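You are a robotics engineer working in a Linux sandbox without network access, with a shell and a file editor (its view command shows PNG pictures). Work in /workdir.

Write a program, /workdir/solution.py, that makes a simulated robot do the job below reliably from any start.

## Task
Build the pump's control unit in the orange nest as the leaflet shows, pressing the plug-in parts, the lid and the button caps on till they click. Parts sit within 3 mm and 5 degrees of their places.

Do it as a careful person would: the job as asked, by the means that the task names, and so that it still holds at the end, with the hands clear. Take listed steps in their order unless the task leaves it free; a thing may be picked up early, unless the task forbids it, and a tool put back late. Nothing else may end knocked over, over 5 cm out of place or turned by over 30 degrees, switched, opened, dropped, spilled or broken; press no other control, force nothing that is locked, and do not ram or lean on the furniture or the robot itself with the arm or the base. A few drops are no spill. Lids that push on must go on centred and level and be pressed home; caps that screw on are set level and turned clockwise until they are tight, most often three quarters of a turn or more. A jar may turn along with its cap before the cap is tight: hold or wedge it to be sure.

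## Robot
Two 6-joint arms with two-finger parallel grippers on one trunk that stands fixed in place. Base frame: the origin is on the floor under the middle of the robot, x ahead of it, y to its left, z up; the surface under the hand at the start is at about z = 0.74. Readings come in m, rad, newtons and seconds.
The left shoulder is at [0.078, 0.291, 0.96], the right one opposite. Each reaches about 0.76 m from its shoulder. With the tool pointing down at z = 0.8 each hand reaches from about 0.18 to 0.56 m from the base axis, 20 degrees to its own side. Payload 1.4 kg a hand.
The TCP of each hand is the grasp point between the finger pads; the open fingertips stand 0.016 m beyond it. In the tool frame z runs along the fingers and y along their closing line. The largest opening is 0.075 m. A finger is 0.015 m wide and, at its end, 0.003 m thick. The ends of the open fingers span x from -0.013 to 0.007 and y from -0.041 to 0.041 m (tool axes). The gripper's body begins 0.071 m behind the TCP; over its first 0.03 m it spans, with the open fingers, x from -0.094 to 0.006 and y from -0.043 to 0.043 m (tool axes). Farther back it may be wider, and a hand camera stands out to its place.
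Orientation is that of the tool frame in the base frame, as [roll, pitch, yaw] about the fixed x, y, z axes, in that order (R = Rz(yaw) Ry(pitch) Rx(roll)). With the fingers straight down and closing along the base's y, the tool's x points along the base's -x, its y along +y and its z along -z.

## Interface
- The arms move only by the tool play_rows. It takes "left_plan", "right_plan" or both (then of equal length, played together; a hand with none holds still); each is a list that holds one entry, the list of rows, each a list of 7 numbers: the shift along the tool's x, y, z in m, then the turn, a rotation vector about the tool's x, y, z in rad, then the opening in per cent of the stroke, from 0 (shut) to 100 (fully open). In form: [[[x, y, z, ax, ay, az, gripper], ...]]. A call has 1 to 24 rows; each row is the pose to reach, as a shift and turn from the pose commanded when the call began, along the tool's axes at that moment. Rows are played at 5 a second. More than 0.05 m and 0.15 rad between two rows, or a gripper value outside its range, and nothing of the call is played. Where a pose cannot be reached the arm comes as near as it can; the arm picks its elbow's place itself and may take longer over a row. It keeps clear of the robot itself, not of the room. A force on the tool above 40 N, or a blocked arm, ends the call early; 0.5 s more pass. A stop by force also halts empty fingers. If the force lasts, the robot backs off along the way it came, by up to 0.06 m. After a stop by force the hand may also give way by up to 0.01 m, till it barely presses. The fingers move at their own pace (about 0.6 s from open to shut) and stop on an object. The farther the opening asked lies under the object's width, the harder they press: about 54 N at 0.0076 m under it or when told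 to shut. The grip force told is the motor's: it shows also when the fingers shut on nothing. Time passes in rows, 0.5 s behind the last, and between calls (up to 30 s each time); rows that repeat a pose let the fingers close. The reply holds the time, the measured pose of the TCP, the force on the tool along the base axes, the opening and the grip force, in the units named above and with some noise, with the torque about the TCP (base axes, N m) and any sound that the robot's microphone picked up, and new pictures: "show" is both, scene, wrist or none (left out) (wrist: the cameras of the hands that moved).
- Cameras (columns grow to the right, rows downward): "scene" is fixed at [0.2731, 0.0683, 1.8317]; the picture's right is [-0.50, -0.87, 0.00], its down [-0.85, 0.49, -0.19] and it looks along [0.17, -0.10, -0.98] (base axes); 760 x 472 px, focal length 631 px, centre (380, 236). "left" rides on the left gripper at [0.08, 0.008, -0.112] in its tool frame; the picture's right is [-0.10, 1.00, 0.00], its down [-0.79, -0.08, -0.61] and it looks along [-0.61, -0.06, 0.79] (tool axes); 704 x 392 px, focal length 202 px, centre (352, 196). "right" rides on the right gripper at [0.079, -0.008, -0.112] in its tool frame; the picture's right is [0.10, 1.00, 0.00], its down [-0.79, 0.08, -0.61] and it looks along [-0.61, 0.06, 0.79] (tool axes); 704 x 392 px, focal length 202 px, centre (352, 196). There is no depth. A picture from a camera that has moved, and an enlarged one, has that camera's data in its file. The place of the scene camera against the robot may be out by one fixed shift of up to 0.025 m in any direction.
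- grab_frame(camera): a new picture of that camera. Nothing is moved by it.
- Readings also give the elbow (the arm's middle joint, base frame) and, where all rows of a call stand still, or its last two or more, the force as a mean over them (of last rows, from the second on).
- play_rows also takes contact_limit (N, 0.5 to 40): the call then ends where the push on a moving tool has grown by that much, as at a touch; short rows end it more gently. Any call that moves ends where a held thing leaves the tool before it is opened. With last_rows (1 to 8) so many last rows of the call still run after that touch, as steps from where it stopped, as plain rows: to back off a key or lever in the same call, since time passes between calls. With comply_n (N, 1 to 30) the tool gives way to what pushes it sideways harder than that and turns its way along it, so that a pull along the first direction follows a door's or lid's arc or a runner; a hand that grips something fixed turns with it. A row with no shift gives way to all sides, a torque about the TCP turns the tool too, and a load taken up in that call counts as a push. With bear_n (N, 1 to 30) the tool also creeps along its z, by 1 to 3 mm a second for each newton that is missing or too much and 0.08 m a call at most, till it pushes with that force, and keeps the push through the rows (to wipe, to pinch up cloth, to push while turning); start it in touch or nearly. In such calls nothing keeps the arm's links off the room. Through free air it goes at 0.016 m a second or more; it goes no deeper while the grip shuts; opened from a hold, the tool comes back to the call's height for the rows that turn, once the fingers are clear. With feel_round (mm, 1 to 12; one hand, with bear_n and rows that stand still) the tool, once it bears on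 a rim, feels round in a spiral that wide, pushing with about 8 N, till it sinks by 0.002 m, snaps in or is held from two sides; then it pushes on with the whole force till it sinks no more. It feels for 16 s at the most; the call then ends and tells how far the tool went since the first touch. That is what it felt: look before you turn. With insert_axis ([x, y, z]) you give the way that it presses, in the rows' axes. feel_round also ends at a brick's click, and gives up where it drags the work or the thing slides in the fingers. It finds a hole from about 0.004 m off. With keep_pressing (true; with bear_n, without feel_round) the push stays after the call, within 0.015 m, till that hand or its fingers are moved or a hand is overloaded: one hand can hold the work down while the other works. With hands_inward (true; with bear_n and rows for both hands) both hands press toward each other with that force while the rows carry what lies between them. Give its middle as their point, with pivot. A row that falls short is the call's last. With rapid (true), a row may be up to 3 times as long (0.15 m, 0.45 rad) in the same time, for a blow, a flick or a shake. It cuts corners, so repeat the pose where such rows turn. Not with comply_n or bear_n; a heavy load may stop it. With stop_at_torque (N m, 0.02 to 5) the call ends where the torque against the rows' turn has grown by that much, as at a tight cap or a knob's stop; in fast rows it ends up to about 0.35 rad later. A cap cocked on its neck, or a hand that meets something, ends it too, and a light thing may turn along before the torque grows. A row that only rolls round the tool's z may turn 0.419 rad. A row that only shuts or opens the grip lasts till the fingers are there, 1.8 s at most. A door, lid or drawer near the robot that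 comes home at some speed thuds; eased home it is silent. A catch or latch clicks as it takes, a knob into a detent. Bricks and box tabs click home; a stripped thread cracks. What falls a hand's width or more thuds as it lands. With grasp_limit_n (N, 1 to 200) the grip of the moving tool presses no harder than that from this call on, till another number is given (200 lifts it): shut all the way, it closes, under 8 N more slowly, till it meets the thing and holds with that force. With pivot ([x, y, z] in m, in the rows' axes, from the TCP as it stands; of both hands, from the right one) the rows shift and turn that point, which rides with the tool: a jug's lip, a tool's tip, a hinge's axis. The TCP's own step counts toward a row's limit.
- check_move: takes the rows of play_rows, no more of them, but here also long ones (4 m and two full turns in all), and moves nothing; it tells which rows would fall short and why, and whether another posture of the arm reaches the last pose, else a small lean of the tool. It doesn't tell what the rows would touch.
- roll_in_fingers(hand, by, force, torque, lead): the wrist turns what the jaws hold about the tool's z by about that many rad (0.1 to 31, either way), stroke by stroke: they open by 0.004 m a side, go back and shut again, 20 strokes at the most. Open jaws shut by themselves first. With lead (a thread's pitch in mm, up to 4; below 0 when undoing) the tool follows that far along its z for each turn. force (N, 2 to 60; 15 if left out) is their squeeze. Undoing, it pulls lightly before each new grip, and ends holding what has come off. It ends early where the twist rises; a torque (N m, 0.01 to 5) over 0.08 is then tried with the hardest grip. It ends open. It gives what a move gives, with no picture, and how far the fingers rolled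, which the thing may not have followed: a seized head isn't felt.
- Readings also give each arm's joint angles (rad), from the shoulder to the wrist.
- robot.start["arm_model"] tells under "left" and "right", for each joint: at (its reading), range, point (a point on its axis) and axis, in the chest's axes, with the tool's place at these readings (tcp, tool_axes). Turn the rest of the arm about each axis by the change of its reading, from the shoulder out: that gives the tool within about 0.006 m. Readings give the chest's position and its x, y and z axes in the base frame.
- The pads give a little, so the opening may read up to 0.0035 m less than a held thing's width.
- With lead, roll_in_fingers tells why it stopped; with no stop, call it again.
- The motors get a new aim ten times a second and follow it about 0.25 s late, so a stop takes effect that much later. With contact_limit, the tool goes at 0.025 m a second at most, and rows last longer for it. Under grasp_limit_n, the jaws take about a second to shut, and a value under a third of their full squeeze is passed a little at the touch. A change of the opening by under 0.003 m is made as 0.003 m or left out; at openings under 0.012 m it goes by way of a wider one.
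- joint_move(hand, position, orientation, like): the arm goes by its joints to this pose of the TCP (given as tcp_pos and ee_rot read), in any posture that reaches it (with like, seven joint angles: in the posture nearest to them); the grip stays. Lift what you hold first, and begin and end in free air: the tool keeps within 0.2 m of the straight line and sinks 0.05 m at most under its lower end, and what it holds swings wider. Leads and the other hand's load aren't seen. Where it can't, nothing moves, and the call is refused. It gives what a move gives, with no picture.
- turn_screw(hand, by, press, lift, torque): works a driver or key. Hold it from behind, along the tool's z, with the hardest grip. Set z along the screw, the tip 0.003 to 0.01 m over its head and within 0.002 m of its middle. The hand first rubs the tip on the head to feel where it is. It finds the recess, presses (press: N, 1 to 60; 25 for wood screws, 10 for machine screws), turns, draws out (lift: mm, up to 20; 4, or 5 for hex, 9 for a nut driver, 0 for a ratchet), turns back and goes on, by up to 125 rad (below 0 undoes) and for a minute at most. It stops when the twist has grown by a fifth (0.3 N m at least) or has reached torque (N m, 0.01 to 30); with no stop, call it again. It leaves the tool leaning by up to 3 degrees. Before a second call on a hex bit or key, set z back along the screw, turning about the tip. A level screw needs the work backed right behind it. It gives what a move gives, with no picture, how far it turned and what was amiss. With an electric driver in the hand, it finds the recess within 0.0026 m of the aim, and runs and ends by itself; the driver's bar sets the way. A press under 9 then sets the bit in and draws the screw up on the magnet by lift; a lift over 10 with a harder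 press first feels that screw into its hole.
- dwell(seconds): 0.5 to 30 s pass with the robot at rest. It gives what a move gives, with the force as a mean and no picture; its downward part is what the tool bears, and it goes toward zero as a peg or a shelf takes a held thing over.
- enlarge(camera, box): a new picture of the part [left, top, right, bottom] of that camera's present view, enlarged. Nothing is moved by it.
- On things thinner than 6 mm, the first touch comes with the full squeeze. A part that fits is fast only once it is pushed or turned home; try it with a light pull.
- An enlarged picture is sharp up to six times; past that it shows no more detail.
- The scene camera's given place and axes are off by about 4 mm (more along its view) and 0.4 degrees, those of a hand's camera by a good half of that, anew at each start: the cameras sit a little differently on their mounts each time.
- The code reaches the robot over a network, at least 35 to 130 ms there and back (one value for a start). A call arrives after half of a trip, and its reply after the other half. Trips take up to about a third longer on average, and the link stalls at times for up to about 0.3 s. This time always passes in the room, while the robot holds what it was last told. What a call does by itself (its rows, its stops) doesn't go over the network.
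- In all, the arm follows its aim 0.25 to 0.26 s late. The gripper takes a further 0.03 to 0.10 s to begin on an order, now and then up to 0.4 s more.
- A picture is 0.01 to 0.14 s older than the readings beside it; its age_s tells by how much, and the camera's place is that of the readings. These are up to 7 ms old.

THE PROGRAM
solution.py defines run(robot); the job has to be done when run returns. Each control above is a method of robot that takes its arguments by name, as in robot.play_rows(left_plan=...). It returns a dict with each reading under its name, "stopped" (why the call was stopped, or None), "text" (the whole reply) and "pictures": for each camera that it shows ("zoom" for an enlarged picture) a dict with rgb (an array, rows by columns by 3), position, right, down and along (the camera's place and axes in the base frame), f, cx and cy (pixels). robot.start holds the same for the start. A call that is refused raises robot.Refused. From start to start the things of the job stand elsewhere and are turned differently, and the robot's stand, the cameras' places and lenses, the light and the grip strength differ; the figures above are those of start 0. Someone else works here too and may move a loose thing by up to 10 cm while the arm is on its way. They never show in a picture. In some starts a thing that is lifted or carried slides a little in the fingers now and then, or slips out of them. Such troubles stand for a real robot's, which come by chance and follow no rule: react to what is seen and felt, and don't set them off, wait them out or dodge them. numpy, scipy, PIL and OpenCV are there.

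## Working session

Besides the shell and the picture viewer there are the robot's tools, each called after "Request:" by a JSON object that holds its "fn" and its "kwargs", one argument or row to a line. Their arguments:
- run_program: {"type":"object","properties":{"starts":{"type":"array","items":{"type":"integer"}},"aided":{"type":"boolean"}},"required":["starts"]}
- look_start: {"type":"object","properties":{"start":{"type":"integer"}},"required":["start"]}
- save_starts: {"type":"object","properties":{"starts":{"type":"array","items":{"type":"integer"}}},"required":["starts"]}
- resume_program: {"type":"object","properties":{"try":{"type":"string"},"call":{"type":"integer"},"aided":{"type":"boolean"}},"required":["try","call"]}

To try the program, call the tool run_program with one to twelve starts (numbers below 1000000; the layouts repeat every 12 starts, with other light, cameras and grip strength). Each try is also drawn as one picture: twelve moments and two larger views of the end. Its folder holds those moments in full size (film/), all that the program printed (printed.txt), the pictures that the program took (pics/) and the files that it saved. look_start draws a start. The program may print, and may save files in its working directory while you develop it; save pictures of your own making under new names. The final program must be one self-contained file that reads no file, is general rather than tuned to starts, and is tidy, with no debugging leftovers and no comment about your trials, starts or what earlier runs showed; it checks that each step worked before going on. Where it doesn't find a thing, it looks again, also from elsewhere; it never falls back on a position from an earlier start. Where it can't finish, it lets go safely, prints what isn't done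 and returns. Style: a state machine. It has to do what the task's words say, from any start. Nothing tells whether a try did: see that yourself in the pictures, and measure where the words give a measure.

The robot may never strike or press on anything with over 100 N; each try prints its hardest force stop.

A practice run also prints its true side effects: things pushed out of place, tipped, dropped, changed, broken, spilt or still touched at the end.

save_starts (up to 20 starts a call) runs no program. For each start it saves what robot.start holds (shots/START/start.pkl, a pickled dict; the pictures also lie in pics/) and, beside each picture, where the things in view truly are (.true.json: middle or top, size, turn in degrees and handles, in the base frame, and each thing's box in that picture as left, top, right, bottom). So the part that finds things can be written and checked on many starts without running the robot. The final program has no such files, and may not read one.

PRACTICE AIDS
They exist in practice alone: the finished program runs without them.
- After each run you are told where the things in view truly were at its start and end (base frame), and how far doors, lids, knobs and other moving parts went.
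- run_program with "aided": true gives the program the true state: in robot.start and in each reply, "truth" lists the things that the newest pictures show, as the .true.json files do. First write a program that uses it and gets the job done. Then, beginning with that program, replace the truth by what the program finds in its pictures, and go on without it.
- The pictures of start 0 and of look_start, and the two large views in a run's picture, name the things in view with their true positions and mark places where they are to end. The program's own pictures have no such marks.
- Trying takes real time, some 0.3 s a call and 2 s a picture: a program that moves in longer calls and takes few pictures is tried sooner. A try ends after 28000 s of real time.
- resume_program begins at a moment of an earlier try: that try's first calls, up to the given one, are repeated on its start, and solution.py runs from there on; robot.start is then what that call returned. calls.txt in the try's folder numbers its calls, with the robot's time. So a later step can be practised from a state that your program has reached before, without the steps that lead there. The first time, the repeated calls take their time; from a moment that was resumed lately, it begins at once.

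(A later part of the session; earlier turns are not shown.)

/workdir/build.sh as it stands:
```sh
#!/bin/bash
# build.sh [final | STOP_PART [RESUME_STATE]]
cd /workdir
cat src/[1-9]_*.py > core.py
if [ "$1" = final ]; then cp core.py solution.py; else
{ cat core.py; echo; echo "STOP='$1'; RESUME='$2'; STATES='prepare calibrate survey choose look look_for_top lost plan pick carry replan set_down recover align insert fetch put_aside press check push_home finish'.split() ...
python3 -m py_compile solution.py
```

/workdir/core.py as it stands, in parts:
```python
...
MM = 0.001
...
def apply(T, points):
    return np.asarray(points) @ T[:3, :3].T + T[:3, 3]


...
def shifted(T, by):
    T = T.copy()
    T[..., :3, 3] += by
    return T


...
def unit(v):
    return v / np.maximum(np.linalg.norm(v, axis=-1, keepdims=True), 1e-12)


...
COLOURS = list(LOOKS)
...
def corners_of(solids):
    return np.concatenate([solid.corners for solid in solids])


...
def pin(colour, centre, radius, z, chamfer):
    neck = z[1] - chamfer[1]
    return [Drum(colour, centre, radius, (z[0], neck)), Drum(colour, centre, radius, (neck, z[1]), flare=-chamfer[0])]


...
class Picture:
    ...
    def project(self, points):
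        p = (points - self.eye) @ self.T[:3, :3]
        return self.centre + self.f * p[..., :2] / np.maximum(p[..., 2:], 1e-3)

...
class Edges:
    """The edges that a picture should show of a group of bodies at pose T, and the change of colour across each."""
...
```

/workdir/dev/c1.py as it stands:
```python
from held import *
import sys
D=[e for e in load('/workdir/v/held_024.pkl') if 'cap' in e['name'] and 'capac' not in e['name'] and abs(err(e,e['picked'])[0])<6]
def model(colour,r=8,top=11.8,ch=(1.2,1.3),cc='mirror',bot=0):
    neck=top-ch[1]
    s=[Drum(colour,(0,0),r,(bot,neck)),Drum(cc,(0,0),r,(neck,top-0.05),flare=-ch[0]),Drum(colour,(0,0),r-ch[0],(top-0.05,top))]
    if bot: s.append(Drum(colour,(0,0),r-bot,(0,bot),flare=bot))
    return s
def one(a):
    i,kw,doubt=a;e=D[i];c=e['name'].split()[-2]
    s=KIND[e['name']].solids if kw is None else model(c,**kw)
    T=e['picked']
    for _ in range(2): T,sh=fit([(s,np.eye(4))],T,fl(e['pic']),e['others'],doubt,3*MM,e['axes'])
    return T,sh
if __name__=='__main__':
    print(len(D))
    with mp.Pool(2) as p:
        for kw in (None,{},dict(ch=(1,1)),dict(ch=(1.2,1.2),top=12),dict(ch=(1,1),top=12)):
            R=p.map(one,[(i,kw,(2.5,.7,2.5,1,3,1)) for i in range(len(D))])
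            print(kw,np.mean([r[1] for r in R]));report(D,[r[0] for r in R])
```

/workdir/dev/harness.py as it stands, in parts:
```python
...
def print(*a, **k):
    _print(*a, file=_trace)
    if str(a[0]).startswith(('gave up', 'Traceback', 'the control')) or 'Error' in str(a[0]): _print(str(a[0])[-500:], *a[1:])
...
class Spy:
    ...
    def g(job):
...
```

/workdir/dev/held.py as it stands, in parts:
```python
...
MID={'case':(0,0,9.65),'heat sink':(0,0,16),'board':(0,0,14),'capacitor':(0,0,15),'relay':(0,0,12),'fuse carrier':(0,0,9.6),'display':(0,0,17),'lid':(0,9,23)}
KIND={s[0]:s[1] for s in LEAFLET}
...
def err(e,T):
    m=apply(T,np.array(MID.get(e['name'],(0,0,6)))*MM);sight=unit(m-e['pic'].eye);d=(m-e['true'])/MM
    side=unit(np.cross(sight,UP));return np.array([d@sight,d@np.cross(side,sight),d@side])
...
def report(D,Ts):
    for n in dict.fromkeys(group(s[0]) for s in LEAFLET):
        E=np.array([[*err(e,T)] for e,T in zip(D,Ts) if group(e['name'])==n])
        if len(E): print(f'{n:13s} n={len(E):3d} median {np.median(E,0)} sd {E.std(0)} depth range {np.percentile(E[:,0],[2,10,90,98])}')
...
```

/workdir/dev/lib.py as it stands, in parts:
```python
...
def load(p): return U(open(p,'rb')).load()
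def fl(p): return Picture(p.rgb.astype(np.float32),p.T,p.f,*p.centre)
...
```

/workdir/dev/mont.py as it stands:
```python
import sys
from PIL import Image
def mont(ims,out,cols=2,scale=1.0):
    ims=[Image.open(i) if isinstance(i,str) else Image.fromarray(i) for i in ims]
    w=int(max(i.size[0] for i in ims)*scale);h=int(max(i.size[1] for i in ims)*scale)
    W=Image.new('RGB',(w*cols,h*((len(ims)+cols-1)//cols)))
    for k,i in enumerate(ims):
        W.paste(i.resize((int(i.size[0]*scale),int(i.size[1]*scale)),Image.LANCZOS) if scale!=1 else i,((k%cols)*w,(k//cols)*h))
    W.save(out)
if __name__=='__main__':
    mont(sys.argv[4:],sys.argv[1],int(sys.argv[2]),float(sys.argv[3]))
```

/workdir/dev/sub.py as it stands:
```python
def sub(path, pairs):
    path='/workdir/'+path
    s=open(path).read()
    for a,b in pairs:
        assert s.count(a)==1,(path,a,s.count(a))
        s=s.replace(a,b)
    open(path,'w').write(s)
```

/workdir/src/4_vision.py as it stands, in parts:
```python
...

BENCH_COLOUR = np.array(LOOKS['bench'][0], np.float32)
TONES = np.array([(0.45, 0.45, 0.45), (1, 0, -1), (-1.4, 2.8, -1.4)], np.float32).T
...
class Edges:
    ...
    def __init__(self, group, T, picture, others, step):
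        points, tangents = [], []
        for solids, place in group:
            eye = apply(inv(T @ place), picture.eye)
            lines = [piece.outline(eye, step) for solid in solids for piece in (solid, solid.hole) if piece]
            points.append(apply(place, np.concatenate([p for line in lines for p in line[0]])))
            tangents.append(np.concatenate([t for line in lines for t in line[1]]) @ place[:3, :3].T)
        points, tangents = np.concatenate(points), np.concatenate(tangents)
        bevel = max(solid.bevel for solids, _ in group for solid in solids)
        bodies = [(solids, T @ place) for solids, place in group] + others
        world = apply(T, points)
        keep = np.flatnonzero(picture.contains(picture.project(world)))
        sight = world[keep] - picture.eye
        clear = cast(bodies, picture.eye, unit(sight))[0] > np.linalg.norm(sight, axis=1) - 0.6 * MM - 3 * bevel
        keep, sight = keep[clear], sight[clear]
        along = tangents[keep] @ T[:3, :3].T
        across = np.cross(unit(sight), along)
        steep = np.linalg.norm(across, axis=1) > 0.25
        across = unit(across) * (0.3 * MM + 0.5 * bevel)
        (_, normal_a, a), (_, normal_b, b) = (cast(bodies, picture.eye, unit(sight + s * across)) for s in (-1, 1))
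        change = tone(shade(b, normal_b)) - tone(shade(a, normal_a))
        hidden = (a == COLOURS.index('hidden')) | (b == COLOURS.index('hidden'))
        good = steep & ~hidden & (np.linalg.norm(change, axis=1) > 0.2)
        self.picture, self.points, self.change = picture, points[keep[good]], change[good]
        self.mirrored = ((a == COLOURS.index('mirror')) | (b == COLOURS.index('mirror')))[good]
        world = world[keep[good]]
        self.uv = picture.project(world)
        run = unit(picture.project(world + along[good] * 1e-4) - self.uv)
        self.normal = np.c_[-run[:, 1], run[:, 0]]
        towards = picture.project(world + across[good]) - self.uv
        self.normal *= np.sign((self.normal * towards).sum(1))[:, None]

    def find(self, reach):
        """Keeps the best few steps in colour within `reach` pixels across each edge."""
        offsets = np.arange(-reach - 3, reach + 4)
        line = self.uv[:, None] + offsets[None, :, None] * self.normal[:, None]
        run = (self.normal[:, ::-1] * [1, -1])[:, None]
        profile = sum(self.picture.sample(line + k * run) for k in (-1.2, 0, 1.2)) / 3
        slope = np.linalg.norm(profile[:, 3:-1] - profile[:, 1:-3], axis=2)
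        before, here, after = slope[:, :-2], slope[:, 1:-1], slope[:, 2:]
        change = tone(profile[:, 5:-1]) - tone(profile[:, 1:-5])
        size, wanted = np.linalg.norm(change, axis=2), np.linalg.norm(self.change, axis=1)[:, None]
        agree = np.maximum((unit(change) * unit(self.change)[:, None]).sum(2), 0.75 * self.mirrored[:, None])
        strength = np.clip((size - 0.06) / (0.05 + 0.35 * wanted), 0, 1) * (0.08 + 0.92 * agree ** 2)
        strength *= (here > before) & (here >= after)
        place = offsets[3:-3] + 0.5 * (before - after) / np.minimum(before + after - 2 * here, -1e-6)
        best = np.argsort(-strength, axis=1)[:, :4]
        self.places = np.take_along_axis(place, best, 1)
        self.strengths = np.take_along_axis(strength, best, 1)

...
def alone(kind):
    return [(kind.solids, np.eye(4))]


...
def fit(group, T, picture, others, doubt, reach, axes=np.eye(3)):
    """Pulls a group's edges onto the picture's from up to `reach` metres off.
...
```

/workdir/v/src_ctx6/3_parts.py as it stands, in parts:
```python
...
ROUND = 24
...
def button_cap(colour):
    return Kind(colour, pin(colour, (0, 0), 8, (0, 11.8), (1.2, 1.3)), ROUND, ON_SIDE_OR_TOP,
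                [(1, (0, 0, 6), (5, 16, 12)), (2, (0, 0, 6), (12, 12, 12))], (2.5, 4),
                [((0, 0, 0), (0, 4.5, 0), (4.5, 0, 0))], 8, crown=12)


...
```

```bash
cd /workdir/dev && cat > c2.py <<'EOF'
from c1 import *
kw=dict(ch=(1.2,1.2),top=12)
if __name__=='__main__':
    with mp.Pool(2) as p: R=p.map(one,[(i,kw,(2.5,.7,2.5,1,3,1)) for i in range(len(D))])
    ims=[]
    for e,(T,sh) in zip(D,R):
        x=err(e,T)
        if abs(x[0])>1.5:
            print(e['name'],e['s'],e['c'],x,err(e,e['picked']),round(sh,2))
            if len(ims)<6 and e['c'] not in (): 
                pic=e['pic'];g=[(model(e['name'].split()[-2],**kw),np.eye(4))]
                uv=pic.project(apply(T,corners_of(g[0][0])));c=(uv.min(0)+uv.max(0))/2;h=np.ptp(uv,axis=0).max()*0.8
                k=350/(2*h);M=np.array([[k,0,175-k*c[0]],[0,k,175-k*c[1]]])
                im=cv2.warpAffine(u8(pic),M,(350,350),flags=cv2.INTER_CUBIC);im2=im.copy()
                for u in Edges(g,T,pic,e['others'],0.0004).uv: cv2.circle(im2,tuple(((u-c)*k+175).astype(int)),1,(0,255,0),-1)
                if not any(i[1]==e['s'] for i in ims): ims.append((np.hstack([im,im2]),e['s']))
    mont([i[0] for i in ims],'/workdir/v/o.png',2,1.0)
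EOF
python3 c2.py
```

```text
yellow cap 24 684 [-4.42  0.15 -0.17] [ 2.13 -2.08 -0.04] 0.46
second white cap 24 765 [-2.09  0.56  0.41] [-1.52  0.45  1.03] 0.46
yellow cap 27 707 [-6.8  -0.49  0.39] [ 1.55 -2.7   0.61] 0.43
first white cap 27 784 [-4.76 -0.2   0.57] [ 3.15 -0.76  0.6 ] 0.54
second white cap 27 884 [-9.46 -1.1  -0.33] [-1.51 -3.54 -1.14] 0.54
second white cap 27 896 [-9.58 -0.87 -1.02] [-1.65 -2.76 -2.71] 0.56
second white cap 27 916 [-15.19  -2.47  -0.51] [-1.33 -2.99 -1.43] 0.48
first white cap 34 706 [-3.28  0.23 -0.05] [ 3.96 -0.14 -0.34] 0.55
first white cap 35 726 [-6.46  0.17  0.07] [ 1.92 -1.2  -0.1 ] 0.53
first white cap 35 733 [-6.42 -0.26  0.4 ] [ 2.31 -1.62  0.14] 0.55
first white cap 35 735 [-6.45 -0.6  -0.42] [ 2.82 -2.   -0.62] 0.54
first white cap 35 742 [-6.65 -0.57  0.46] [ 2.42 -1.92  0.19] 0.56
```

View /workdir/v/o.png

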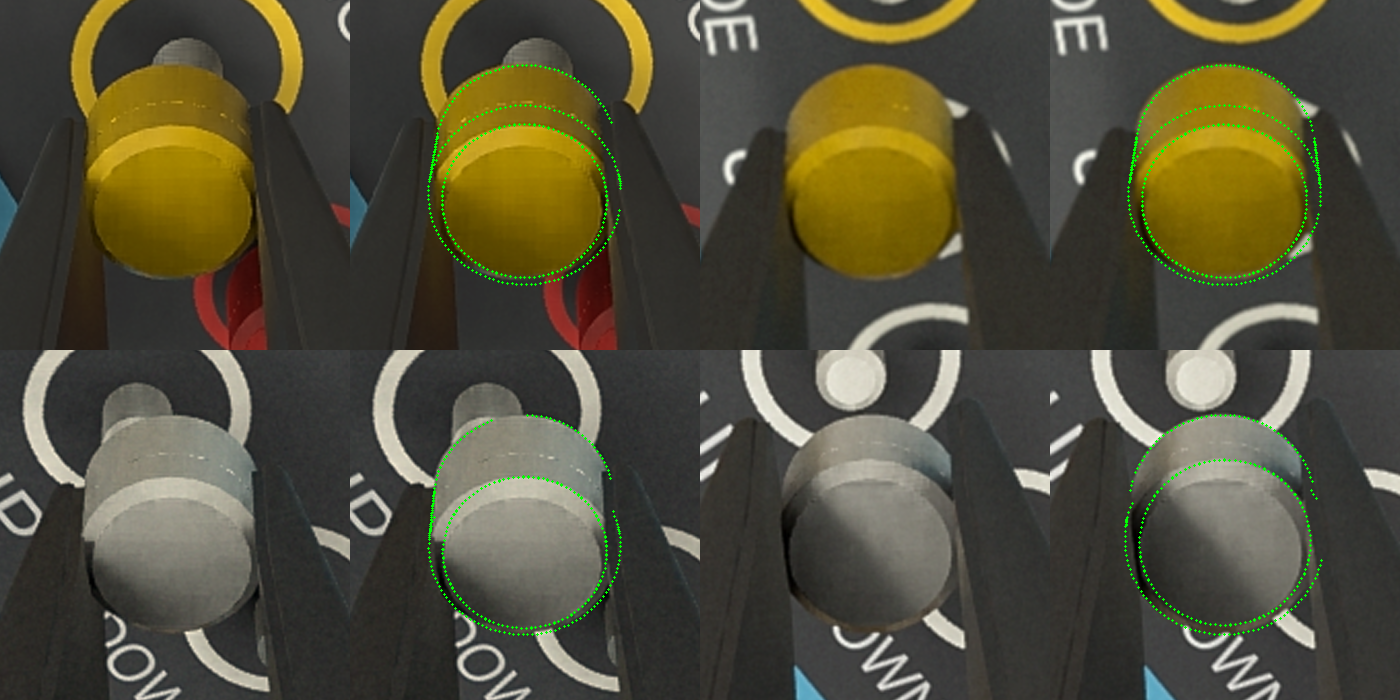

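```bash
cd /workdir && cp -r src v/src_ctx7 && cd dev && python3 - <<'EOF'
from sub import sub
sub('src/4_vision.py',[("""        good = steep & ~hidden & (np.linalg.norm(change, axis=1) > 0.2)
        self.picture, self.points, self.change = picture, points[keep[good]], change[good]
        self.mirrored = ((a == COLOURS.index('mirror')) | (b == COLOURS.index('mirror')))[good]
""","""        crease = creases & (a == b) & (np.linalg.norm(normal_a - normal_b, axis=1) > 0.5)
        good = steep & ~hidden & (crease | (np.linalg.norm(change, axis=1) > 0.2))
        self.picture, self.points, self.change = picture, points[keep[good]], change[good]
        self.mirrored = (crease | (a == COLOURS.index('mirror')) | (b == COLOURS.index('mirror')))[good]
"""),("""        bodies = [(solids, T @ place) for solids, place in group] + others
""","""        bodies = [(solids, T @ place) for solids, place in group] + others
        creases = CREASES
"""),("BENCH_COLOUR = ","CREASES = True\nBENCH_COLOUR = ")])
sub('src/3_parts.py',[("(0, 11.8), (1.2, 1.3)), ROUND","(0, 12), (1.2, 1.2)), ROUND")])
EOF
cd .. && ./build.sh && cd dev && cat > c3.py <<'EOF'
from held import *
import sys
D=[e for e in load('/workdir/v/held_024.pkl') if abs(err(e,e['picked'])[0])<6]
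if len(sys.argv)>1: D=[e for e in D if e['name'].endswith(' cap')]
def one(a):
    i,cr,multi=a;e=D[i];core.CREASES=cr;k=KIND[e['name']]
    T=e['picked'] if k.round else e['T0'];pic=fl(e['pic'])
    T,sh=fit(alone(k),T,pic,e['others'],(2.5,.7,2.5,1,3,1),3*MM,e['axes'])
    if multi:
        sight=unit(apply(T,k.middle)-pic.eye)
        T,sh=max([(T,sh)]+[fit(alone(k),shifted(T,d*MM*sight),pic,e['others'],(2.5,.7,2.5,1,3,1),multi*MM,e['axes']) for d in (-7,-3.5,0,3.5,7)],key=lambda f:f[1])
    return T,sh
if __name__=='__main__':
    with mp.Pool(2) as p:
        for cr,multi in ((False,0),(True,0))+((True,1),(True,1.5))*(len(sys.argv)>1):
            R=p.map(one,[(i,cr,multi) for i in range(len(D))])
            print(cr,multi,np.mean([r[1] for r in R]));report(D,[r[0] for r in R])
EOF
time python3 c3.py; python3 c3.py caps
```

```text
False 0 0.5558403059284268
case          n= 27 median [-0.88  0.37 -0.08] sd [1.26 1.3  0.54] depth range [-4.89 -1.39 -0.26  0.41]
heat sink     n= 52 median [ 0.13 -0.24 -0.17] sd [1.84 3.7  1.59] depth range [-2.03 -1.15  1.13  7.9 ]
board         n= 70 median [-0.18  0.42  0.2 ] sd [0.47 0.36 0.59] depth range [-0.99 -0.67  0.37  0.81]
capacitor     n= 42 median [ 1.08 -0.27  0.13] sd [0.43 0.67 0.61] depth range [0.22 0.54 1.61 1.81]
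relay         n= 43 median [-0.11 -0.22 -0.06] sd [1.46 0.6  0.51] depth range [-1.45 -1.03  2.51  4.26]
fuse carrier  n= 35 median [ 0.93 -0.48 -0.06] sd [1.34 0.78 0.64] depth range [-1.68 -0.71  2.76  3.63]
display       n= 56 median [ 1.27 -0.06  0.24] sd [0.92 0.5  1.07] depth range [-0.21  0.19  1.78  2.55]
lid           n= 48 median [-0.77 -0.16  0.33] sd [1.67 1.32 1.19] depth range [-4.99 -2.02  1.57  3.23]
red cap       n= 30 median [ 1.93  0.03 -0.02] sd [1.19 0.34 0.5 ] depth range [0.47 0.92 3.78 4.42]
yellow cap    n= 19 median [ 1.67 -0.08  0.25] sd [1.66 0.36 0.44] depth range [0.77 0.9  5.04 5.86]
white cap     n= 46 median [ 3.15 -0.43  0.25] sd [3.68 0.66 0.77] depth range [-6.27 -1.68  7.31  8.19]
True 0 0.5659830001774463
case          n= 27 median [-0.86  0.39 -0.09] sd [1.05 1.26 0.51] depth range [-4.32 -1.42 -0.26  0.41]
heat sink     n= 52 median [ 0.25 -0.23 -0.16] sd [1.85 3.7  1.58] depth range [-2.03 -1.15  1.37  7.9 ]
board         n= 70 median [-0.19  0.43  0.19] sd [0.47 0.36 0.59] depth range [-1.   -0.67  0.37  0.8 ]
capacitor     n= 42 median [ 0.77 -0.29  0.13] sd [0.42 0.67 0.61] depth range [-0.09  0.22  1.32  1.49]
relay         n= 43 median [-0.11 -0.22 -0.06] sd [1.45 0.6  0.51] depth range [-1.45 -1.03  2.51  4.27]
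fuse carrier  n= 35 median [ 1.18 -0.49 -0.06] sd [1.34 0.78 0.64] depth range [-1.53 -0.71  2.76  3.63]
display       n= 56 median [ 1.34 -0.07  0.23] sd [0.91 0.5  1.04] depth range [-0.21  0.15  1.78  2.55]
lid           n= 48 median [-0.77 -0.14  0.34] sd [1.68 1.32 1.19] depth range [-5.02 -2.02  1.56  3.23]
red cap       n= 30 median [ 1.12  0.05 -0.13] sd [0.59 0.34 0.45] depth range [0.34 0.52 1.95 2.54]
yellow cap    n= 19 median [ 1.06 -0.25  0.07] sd [0.72 0.36 0.41] depth range [-0.5   0.02  1.82  2.02]
white cap     n= 46 median [ 0.47 -0.24  0.17] sd [2.21 0.7  0.75] depth range [-4.35 -1.42  3.28  4.7 ]
False 0 0.5436394839799328
red cap       n= 30 median [ 1.93  0.03 -0.02] sd [1.19 0.34 0.5 ] depth range [0.47 0.92 3.78 4.42]
yellow cap    n= 19 median [ 1.67 -0.08  0.25] sd [1.66 0.36 0.44] depth range [0.77 0.9  5.04 5.86]
white cap     n= 46 median [ 3.15 -0.43  0.25] sd [3.68 0.66 0.77] depth range [-6.27 -1.68  7.31  8.19]
True 0 0.5781851324395662
red cap       n= 30 median [ 1.12  0.05 -0.13] sd [0.59 0.34 0.45] depth range [0.34 0.52 1.95 2.54]
yellow cap    n= 19 median [ 1.06 -0.25  0.07] sd [0.72 0.36 0.41] depth range [-0.5   0.02  1.82  2.02]
white cap     n= 46 median [ 0.47 -0.24  0.17] sd [2.21 0.7  0.75] depth range [-4.35 -1.42  3.28  4.7 ]
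True 1 0.5911953613432889
red cap       n= 30 median [ 0.95  0.06 -0.12] sd [0.82 0.34 0.45] depth range [-0.02  0.3   1.91  2.92]
yellow cap    n= 19 median [ 1.06 -0.25  0.05] sd [1.17 0.36 0.4 ] depth range [-0.9  -0.21  2.28  3.83]
white cap     n= 46 median [ 0.49 -0.23  0.18] sd [3.63 0.71 0.72] depth range [-9.71 -1.71  2.96  7.04]
True 1.5 0.5878878358722346
red cap       n= 30 median [ 1.09  0.06 -0.12] sd [0.84 0.34 0.46] depth range [0.11 0.38 2.23 3.16]
yellow cap    n= 19 median [ 1.06 -0.24  0.07] sd [0.94 0.36 0.39] depth range [-0.93  0.    2.02  2.73]
white cap     n= 46 median [ 0.59 -0.23  0.18] sd [3.51 0.7  0.73] depth range [-9.72 -1.01  3.48  6.93]
real	0m31.376s
user	0m57.754s
sys	0m0.692s
```

```bash
cd /workdir/dev && python3 - <<'EOF'
from sub import sub
sub('src/4_vision.py',[("""        creases = CREASES
""",""),("creases & (a == b)","(a == b)"),("""        points, tangents = np.concatenate(points), np.concatenate(tangents)
""","""        points, tangents = np.concatenate(points), np.concatenate(tangents)
        if CREASES:
            once = np.unique(np.round(points / (0.1 * MM) + 0.01), axis=0, return_index=True)[1]
            points, tangents = points[once], tangents[once]
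""")])
EOF
cd .. && ./build.sh && cd dev && python3 c3.py | tail -12; python3 c3.py caps | tail -12
```

```text
True 0 0.5680636637303861
case          n= 27 median [-0.82  0.37 -0.09] sd [1.12 1.32 0.5 ] depth range [-4.58 -1.4  -0.25  0.45]
heat sink     n= 52 median [ 0.25 -0.24 -0.17] sd [1.85 3.7  1.58] depth range [-2.18 -1.15  1.37  7.89]
board         n= 70 median [-0.21  0.44  0.19] sd [0.49 0.36 0.59] depth range [-1.13 -0.71  0.35  0.79]
capacitor     n= 42 median [ 0.97 -0.24  0.12] sd [0.41 0.67 0.61] depth range [0.09 0.39 1.44 1.62]
relay         n= 43 median [-0.11 -0.22 -0.06] sd [1.45 0.6  0.51] depth range [-1.46 -1.03  2.49  4.27]
fuse carrier  n= 35 median [ 1.15 -0.49 -0.06] sd [1.33 0.78 0.64] depth range [-1.49 -0.71  2.77  3.63]
display       n= 56 median [ 1.32 -0.07  0.24] sd [0.77 0.5  1.02] depth range [-0.09  0.24  1.78  2.59]
lid           n= 48 median [-0.78 -0.14  0.34] sd [1.68 1.32 1.19] depth range [-5.   -2.02  1.57  3.23]
red cap       n= 30 median [ 0.87  0.08 -0.13] sd [0.48 0.34 0.44] depth range [0.1  0.35 1.54 1.75]
yellow cap    n= 19 median [ 0.7  -0.25  0.08] sd [0.66 0.38 0.41] depth range [-0.5   0.13  1.63  1.67]
white cap     n= 46 median [ 0.42 -0.2   0.17] sd [1.77 0.71 0.74] depth range [-4.87 -1.09  1.12  1.67]
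True 0 0.5823569690009596
red cap       n= 30 median [ 0.87  0.08 -0.13] sd [0.48 0.34 0.44] depth range [0.1  0.35 1.54 1.75]
yellow cap    n= 19 median [ 0.7  -0.25  0.08] sd [0.66 0.38 0.41] depth range [-0.5   0.13  1.63  1.67]
white cap     n= 46 median [ 0.42 -0.2   0.17] sd [1.77 0.71 0.74] depth range [-4.87 -1.09  1.12  1.67]
True 1 0.5983494999468576
red cap       n= 30 median [ 0.72  0.08 -0.14] sd [0.57 0.34 0.44] depth range [-0.28  0.05  1.41  1.64]
yellow cap    n= 19 median [ 0.71 -0.25  0.05] sd [0.83 0.38 0.42] depth range [-1.22 -0.18  1.64  1.76]
white cap     n= 46 median [ 0.42 -0.15  0.13] sd [3.05 0.69 0.72] depth range [-9.9  -1.82  1.    1.82]
True 1.5 0.5924142239069947
red cap       n= 30 median [ 0.82  0.09 -0.12] sd [0.66 0.34 0.44] depth range [-0.26  0.06  1.75  1.98]
yellow cap    n= 19 median [ 0.83 -0.24  0.08] sd [0.8  0.38 0.42] depth range [-1.09 -0.15  1.51  2.  ]
white cap     n= 46 median [ 0.55 -0.17  0.16] sd [3.27 0.68 0.72] depth range [-9.8  -1.68  1.1   2.17]
```

```bash
cd /workdir/dev && python3 - <<'EOF'
from sub import sub
sub('src/4_vision.py',[("""        if CREASES:
            once = np.unique(np.round(points / (0.1 * MM) + 0.01), axis=0, return_index=True)[1]
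            points, tangents = points[once], tangents[once]
""","""        once = np.unique(np.round(points / (0.1 * MM) + 0.01), axis=0, return_index=True)[1]
        points, tangents = points[once], tangents[once]
"""),("CREASES = True\n",""),("self.mirrored = (crease","self.either_way = (crease"),("0.75 * self.mirrored","0.75 * self.either_way")])
sub('src/3_parts.py',[("pin(colour, (0, 0), 8, (0, 12), (1.2, 1.2))","pin(colour, (0, 0), 7.96, (0, 11.95), (1.2, 1.2))")])
EOF
cd .. && ./build.sh; cd dev; cat > c4.py <<'EOF'
from held import *
D=[e for e in load('/workdir/v/held_024.pkl') if e['name']==sys.argv[1]]
for e in D:
    T=e['T'];m=apply(T,np.array(MID[e['name']])*MM)
    print(e['s'],e['c0'],e['c'],'err',err(e,T).round(1),'xyz',((m-e['true'])/MM).round(1),'picked',err(e,e['picked']).round(1),round(e['share'],2),'z',round(e['true'][2]/MM,1))
EOF
python3 c4.py lid; cd ..; for s in 29 30 32; do echo == $s; grep -n -A400 'plan lid' runs/024_start$s/trace.txt | grep -v '^.*fit ' | grep -B400 -m1 'red cap\|gave up' | cut -d- -f2- | cut -c1-130| head -48; done
```

```text
24 565 570 err [-1.1  0.4  0. ] xyz [0.  0.  1.2] picked [-0.8 -0.3 -0.5] 0.77 z 824.6
24 565 576 err [-0.7  0.  -0.1] xyz [-0.1 -0.2  0.6] picked [-0.4 -0.7 -0.6] 0.78 z 794.6
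25 699 704 err [-0.2  0.2  0.6] xyz [0.6 0.3 0.3] picked [-0.4 -0.3  0.1] 0.78 z 827.0
25 699 716 err [-0.9  0.2  0.4] xyz [0.4 0.  0.9] picked [-1.  -0.4 -0.1] 0.79 z 797.7
25 699 721 err [-0.7 -0.  -0.3] xyz [-0.2 -0.3  0.6] picked [-0.8 -0.6 -0.8] 0.79 z 798.0
26 590 594 err [0.4 0.1 2. ] xyz [ 0.4 -2.  -0.1] picked [0.5 0.1 2.2] 0.74 z 829.4
26 590 598 err [ 0.2 -0.1  1.8] xyz [ 0.2 -1.8 -0.2] picked [ 0.4 -0.1  2. ] 0.7 z 797.5
27 517 523 err [1.8 2.5 1.1] xyz [ 0.7  3.2 -0.5] picked [2.3 3.3 1. ] 0.69 z 827.6
27 517 530 err [-1.8 -0.1  0.4] xyz [ 0.5 -0.8  1.6] picked [-1.3  0.5  0.3] 0.71 z 793.5
27 517 533 err [-0.3 -0.2 -0.2] xyz [-0.2 -0.4  0.2] picked [ 0.1  0.4 -0.3] 0.7 z 796.7
27 517 535 err [-1.4 -0.3  0.1] xyz [ 0.2 -0.8  1.2] picked [-0.9  0.4  0. ] 0.69 z 795.0
27 517 537 err [-0.9  0.2  0.6] xyz [ 0.6 -0.1  0.9] picked [-0.4  0.9  0.5] 0.68 z 795.1
28 666 672 err [-1.1 -0.2 -0.4] xyz [-0.3 -0.6  0.9] picked [-1.2 -0.5 -0.8] 0.77 z 825.0
28 666 675 err [-1.3  0.   0.6] xyz [ 0.6 -0.4  1.2] picked [-1.5 -0.3  0.2] 0.77 z 795.5
29 631 635 err [-1.1  0.  -0.2] xyz [-0.7  0.2  0.7] picked [-1.4  0.  -0.4] 0.71 z 827.8
29 631 647 err [-1.2  0.7  0.2] xyz [-0.4 -0.1  1.3] picked [-1.5  0.7 -0.1] 0.69 z 798.7
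29 631 656 err [-1.6 -0.3 -0.5] xyz [-1.3  0.6  0.9] picked [-2.4 -0.4 -0.7] 0.69 z 803.3
29 631 668 err [-1.  -0.5 -0.1] xyz [-1.1  0.2  0.3] picked [-1.7 -0.6 -0.4] 0.7 z 795.7
29 631 679 err [-1.8 -0.4 -0.1] xyz [-1.6  0.2  0.9] picked [-2.5 -0.5 -0.4] 0.7 z 794.9
29 631 690 err [-1.5 -0.7  0.7] xyz [-1.6 -0.6  0.5] picked [-2.2 -0.8  0.4] 0.7 z 794.8
29 631 701 err [-2.  -0.8  0.3] xyz [-2.  -0.1  0.8] picked [-2.7 -0.9  0.1] 0.7 z 794.6
30 881 885 err [ 0.1 -0.4  2.2] xyz [-0.1 -2.2 -0.4] picked [-0.1  0.8  2.3] 0.74 z 830.4
30 881 893 err [-0.8 -0.4  0.9] xyz [-0.8 -1.   0.4] picked [-1.   0.9  1. ] 0.74 z 797.7
30 881 895 err [-1.2  0.1  1.4] xyz [-0.7 -1.5  1. ] picked [-1.4  1.4  1.5] 0.74 z 797.0
31 525 530 err [-5.8  5.8 -0.1] xyz [-0.7  3.   7.6] picked [-6.   5.1 -0.7] 0.79 z 820.2
31 525 534 err [-0.5 -0.2  0.7] xyz [ 0.7 -0.3  0.4] picked [-0.  -1.6  0.3] 0.78 z 809.0
31 525 545 err [-0.5 -0.3  0.4] xyz [ 0.5 -0.4  0.4] picked [ 0.1 -2.5  0.5] 0.75 z 805.2
31 525 553 err [-3.8  1.8 -0.8] xyz [-0.8  0.1  4.2] picked [-3.1 -0.9 -1.1] 0.76 z 788.0
31 525 565 err [-4.9  1.8 -0.8] xyz [-0.8  0.1  5.3] picked [-4.2 -1.2 -0.8] 0.73 z 784.7
31 525 576 err [0.  0.3 0.1] xyz [0.1 0.3 0.1] picked [ 0.6 -2.7  0. ] 0.76 z 790.1
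31 525 587 err [-0.9 -0.1 -0. ] xyz [ 0.  -0.4  0.9] picked [-0.3 -3.1 -0.3] 0.77 z 787.0
32 703 708 err [-0.  -0.3 -0.3] xyz [-0.2  0.3 -0.2] picked [ 0.2 -0.4 -0.7] 0.73 z 827.9
32 703 712 err [0.2 0.5 0.1] xyz [ 0.5 -0.1  0.3] picked [ 0.8  0.3 -0.3] 0.72 z 812.7
32 703 716 err [ 3.2 -3.2  1.1] xyz [ 0.7 -1.2 -4.4] picked [ 3.8 -3.3  0.7] 0.73 z 817.0
32 703 719 err [ 2.2 -3.3  1. ] xyz [-0.2 -1.  -4. ] picked [ 3.2 -3.6  0.7] 0.71 z 815.9
32 703 722 err [-2.1 -0.9 -0. ] xyz [-2.2  0.2  0.4] picked [-1.1 -1.1 -0.4] 0.72 z 813.2
32 703 727 err [ 1.5 -1.2  0.7] xyz [ 0.5 -0.7 -1.8] picked [ 3.7 -1.6  0.2] 0.68 z 814.6
32 703 735 err [-1.4 -0.9  0.6] xyz [-1.7 -0.5  0.1] picked [ 4.9 -2.2  0.1] 0.71 z 812.3
32 735 739 err [ 0.2  0.6 -0.5] xyz [0.5 0.4 0.5] picked [ 0.3  0.6 -0.5] 0.67 z 819.5
32 735 748 err [-15.   -0.9  -2.5] xyz [-13.8   3.6   5.4] picked [-15.   -0.9  -2.5] 0.64 z 791.1
32 735 750 err [-14.2  -3.9  -3. ] xyz [-14.2   4.2   2.2] picked [-14.1  -3.9  -3. ] 0.67 z 794.3
32 735 753 err [-10.9  -6.1  -0.1] xyz [-12.4   0.9  -0.9] picked [-10.8  -6.1  -0.1] 0.67 z 792.6
32 735 764 err [ 3.7 -2.4  6.5] xyz [ 1.9 -6.6 -3.8] picked [ 3.8 -2.5  6.5] 0.64 z 797.0
32 735 767 err [ 2.  -1.4  4. ] xyz [ 0.9 -4.1 -2.1] picked [ 2.1 -1.4  3.9] 0.64 z 804.1
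33 666 671 err [-2.2 -0.1  0.6] xyz [ 0.7 -1.   2. ] picked [-4.8  0.6 -0. ] 0.73 z 828.6
33 666 682 err [-1.3 -0.5  0.3] xyz [ 0.4 -0.9  1. ] picked [-4.   0.4 -0.3] 0.68 z 793.5
34 501 506 err [0.1 0.8 0.8] xyz [0.6 0.9 0.2] picked [0.5 2.7 0.7] 0.77 z 828.4
34 501 518 err [-0.5 -0.4  0.2] xyz [ 0.3 -0.5  0.3] picked [-0.1  0.4  0.2] 0.75 z 793.5
34 501 526 err [-0.2 -0.1 -0.2] xyz [-0.2 -0.2  0.2] picked [ 0.1  0.7 -0.3] 0.75 z 795.3
35 596 602 err [-0.5 -0.4  0.4] xyz [ 0.5 -0.5  0.3] picked [-0.5 -1.3 -0.3] 0.71 z 828.3
35 596 605 err [-0.6 -0.2  0.5] xyz [ 0.6 -0.4  0.5] picked [-0.6 -1.2 -0.1] 0.69 z 795.1
== 29
338:[585 1155s 1469r] plan lid
      right w=48 [631 -79 794] tilt 40 q [23 62 58 20 -9 -8] -> bench up=1.0 [331 159 794] tilt 40 q [58 45 92  4  6 10]
[585 1155s 1470r] pick lid
[597 1183s 1498r] carry lid
[600 1188s 1507r] set_down lid
[606 1200s 1519r] choose lid
346:[606 1200s 1519r] plan lid
      left w=48 [335 173 794] tilt 25 q [-19  22 123  37 -25 -93] -> SEAT [588 152 817] tilt 25 q [-16  59  54  44   7  13]
[606 1200s 1519r] pick lid
[618 1228s 1540r] carry lid
      > 619 stopped in row 7 (left hand): the held thing left the tool; the commanded pose is now the measured one
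move interrupted: stopped in row 7 (left hand): the held thing left the tool; the commanded pose is now the measured one
[619 1229s 1542r] recover lid
[621 1232s 1544r] lost lid
[623 1235s 1548r] choose lid
357:[623 1235s 1548r] plan lid
      left w=48 [331 154 794] tilt 25 q [-22  20 126  28 -24 -74] -> SEAT [588 152 817] tilt 25 q [-16  59  54  44   7  13]
[623 1235s 1549r] pick lid
[631 1251s 1562r] carry lid
[634 1257s 1570r] align lid
   off [ -1.87 -15.82   0.26] [-4.13  0.7  -0.4 ] gap 38.0
   off [0.22 0.79 0.04] [-0.65 -0.22  0.03] gap 9.7
[647 1281s 1601r] insert lid
   lowered [2.36 3.97 6.83] [-0.09 -0.25 -0.05] False
   pressed 7 False
   pressed 13 False
   pressed 19 False
   borne [0.55 2.17 3.83] [-0.96  0.21  0.04] False
   seen [0.39 2.89 3.47] [-0.42  0.18 -0.02]
[655 1297s 1632r] align lid
   off [-0.45 -1.5   0.03] [-1.36  0.58  0.17] gap 15.1
   off [1.43 0.98 0.02] [-0.1   0.28 -0.23] gap 7.4
   off [-0.65  1.17  0.02] [0.   0.65 0.02] gap 7.1
   off [1.19 1.27 0.02] [-0.38  0.43 -0.12] gap 6.7
   off [-0.19  1.24  0.03] [0.28 0.39 0.09] gap 6.9
[701 1384s 1770r] insert lid
   lowered [0.65 5.04 6.2 ] [0.82 0.23 0.19] False
   pressed 7 False
   pressed 13 False
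   pressed 19 False
   pressed 25 False
   borne [-0.96  1.15  1.94] [-0.44  0.34  0.26] False
   seen [-1.03  2.28  1.3 ] [0.71 0.22 0.22]
[708 1397s 1806r] press lid
   pressed 24 False
   pressed 29 False
[713 1409s 1830r] check lid
lid: check [-0.48  0.5   7.65] [0.93 0.32 0.09] 0.2 False
== 30
578:[868 1657s 2110r] plan lid
      right w=48 [ 570 -260  795] tilt 20 q [ 2 54 66 43 16 42] -> SEAT [539 -47 817] tilt 20 q [ 28  59  51  49  -8 -29]
[868 1657s 2110r] pick lid
[881 1684s 2129r] carry lid
[884 1688s 2135r] align lid
   off [  5.4  -11.2    0.36] [-3.68 -1.43  0.44] gap 38.1
   off [-1.11 -0.6   0.02] [0.04 0.19 0.17] gap 6.8
   off [-0.51  0.72  0.03] [ 0.49  0.16 -0.03] gap 7.2
[895 1706s 2157r] insert lid
   lowered [-1.43  2.29  6.06] [0.72 0.24 0.06] False
   pressed 7 False
   pressed 13 False
   pressed 19 False
   borne [-1.22  1.98  1.62] [0.26 0.37 0.22] False
   seen [-1.98  2.47  1.85] [0.29 0.52 0.18]
[901 1715s 2174r] press lid
   pressed 24 False
   pressed 29 False
[906 1727s 2189r] check lid
lid: check [-1.1   1.63  5.29] [1.48 1.26 0.86] 0.26 False
[908 1729s 2191r] lost lid
[910 1733s 2195r] choose lid
[910 1733s 2195r] look lid
[910 1733s 2195r] survey lid
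[924 1757s 2215r] choose lid
[924 1757s 2215r] look lid
[927 1761s 2221r] choose lid
[927 1761s 2221r] look lid
[930 1765s 2227r] choose lid
[930 1765s 2227r] look lid
[933 1768s 2234r] choose lid
[933 1768s 2234r] look lid
[936 1772s 2240r] choose lid
[936 1772s 2240r] look lid
[939 1776s 2245r] choose lid
[939 1776s 2245r] look lid
[942 1779s 2251r] choose lid
[942 1779s 2251r] look lid
[942 1779s 2251r] survey lid
[958 1810s 2282r] choose lid
[958 1810s 2282r] look lid
[961 1815s 2289r] choose lid
[961 1815s 2289r] look lid
[964 1820s 2297r] choose lid
[964 1820s 2297r] look lid
[967 1824s 2303r] choose lid
[967 1824s 2303r] look lid
[970 1828s 2308r] choose lid
== 32
388:[667 1302s 1625r] plan lid
      right w=30 [ 584 -170  795] tilt 20 q [ 15  59  58  41  -8 -23] -> bench up=1.0 [318  -8 795] tilt 20 q [ 52  35 101  42 -21
[667 1302s 1625r] pick lid
[683 1337s 1647r] carry lid
[686 1341s 1652r] set_down lid
[692 1353s 1661r] choose lid
396:[692 1353s 1661r] plan lid
      left w=48 [334  -6 794] tilt 30 q [-43  39  96  44 -29 -87] -> SEAT [589  52 816] tilt 30 q [-28  63  46  42  14  24]
[692 1353s 1662r] pick lid
[703 1376s 1676r] carry lid
[707 1384s 1685r] align lid
   off [ -2.26 -14.92   0.34] [-3.62  1.87 -0.25] gap 36.4
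   off [0.62 4.1  0.14] [-1.11  0.96 -0.42] gap 21.7
   off [3.68 5.92 0.15] [ 0.12 -1.89 -0.34] gap 16.8
   off [4.27 5.8  0.16] [-0.67 -1.12 -0.17] gap 16.3
   off [1.13 2.91 0.16] [0.39 0.   0.43] gap 22.5
   off [5.19 6.8  0.19] [-2.85 -1.23 -0.25] gap 19.8
[727 1410s 1736r] insert lid
   lowered [ 7.21 13.85 19.04] [-1.62 -1.91 -0.2 ] False
   pressed 7 False
   pressed 13 False
   pressed 19 False
   borne [ 7.96 14.25  9.37] [-1.61  0.29 -0.95] False
   seen [ 6.38 10.3  21.36] [-9.02  2.03 -0.88]
[734 1425s 1771r] align lid
[735 1425s 1772r] carry lid
[738 1428s 1778r] align lid
   off [-7.56 -8.62  0.15] [-4.12  2.32  0.04] gap 28.3
   off [-1.14 -1.04 -0.01] [ 0.28 -0.61  0.26] gap 5.0
   off [ -3.51 -14.56   0.18] [-0.83 -0.81 -1.03] gap 7.8
   off [ 0.63 -5.64  0.02] [-0.75  0.15  0.09] gap -0.2
   off [ 8.57  9.06 -0.13] [1.01 2.48 1.29] gap -2.3
   off [-2.11  4.65  0.08] [ 1.52 -1.28 -0.68] gap 8.1
[767 1475s 1877r] insert lid
   lowered [-0.04  5.9   5.64] [ 1.95 -1.3  -0.71] False
   pressed 7 False
   pressed 13 False
   pressed 19 False
      > 772 stopped in row 11 (left hand): the arm was blocked; the commanded pose is now the measured one
   pressed 25 False
   borne [2.33 6.14 0.97] [ 1.39  0.62 -1.17] False
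   seen [2.44 5.11 2.37] [-0.55  0.69 -1.37]
[774 1490s 1914r] press lid
      > 775 stopped in row 24 (left hand): the arm was blocked; the commanded pose is now the measured one
   pressed 24 False
      > 776 stopped in row 24 (left hand): the arm was blocked; the commanded pose is now the measured one
   pressed 29 False
[779 1508s 1954r] check lid
```

```bash
cd /workdir/dev && python3 lib.py 024_start29 701r 701 024_start30 895r 895 024_start35 605r 605
```

```text
(no output)
```

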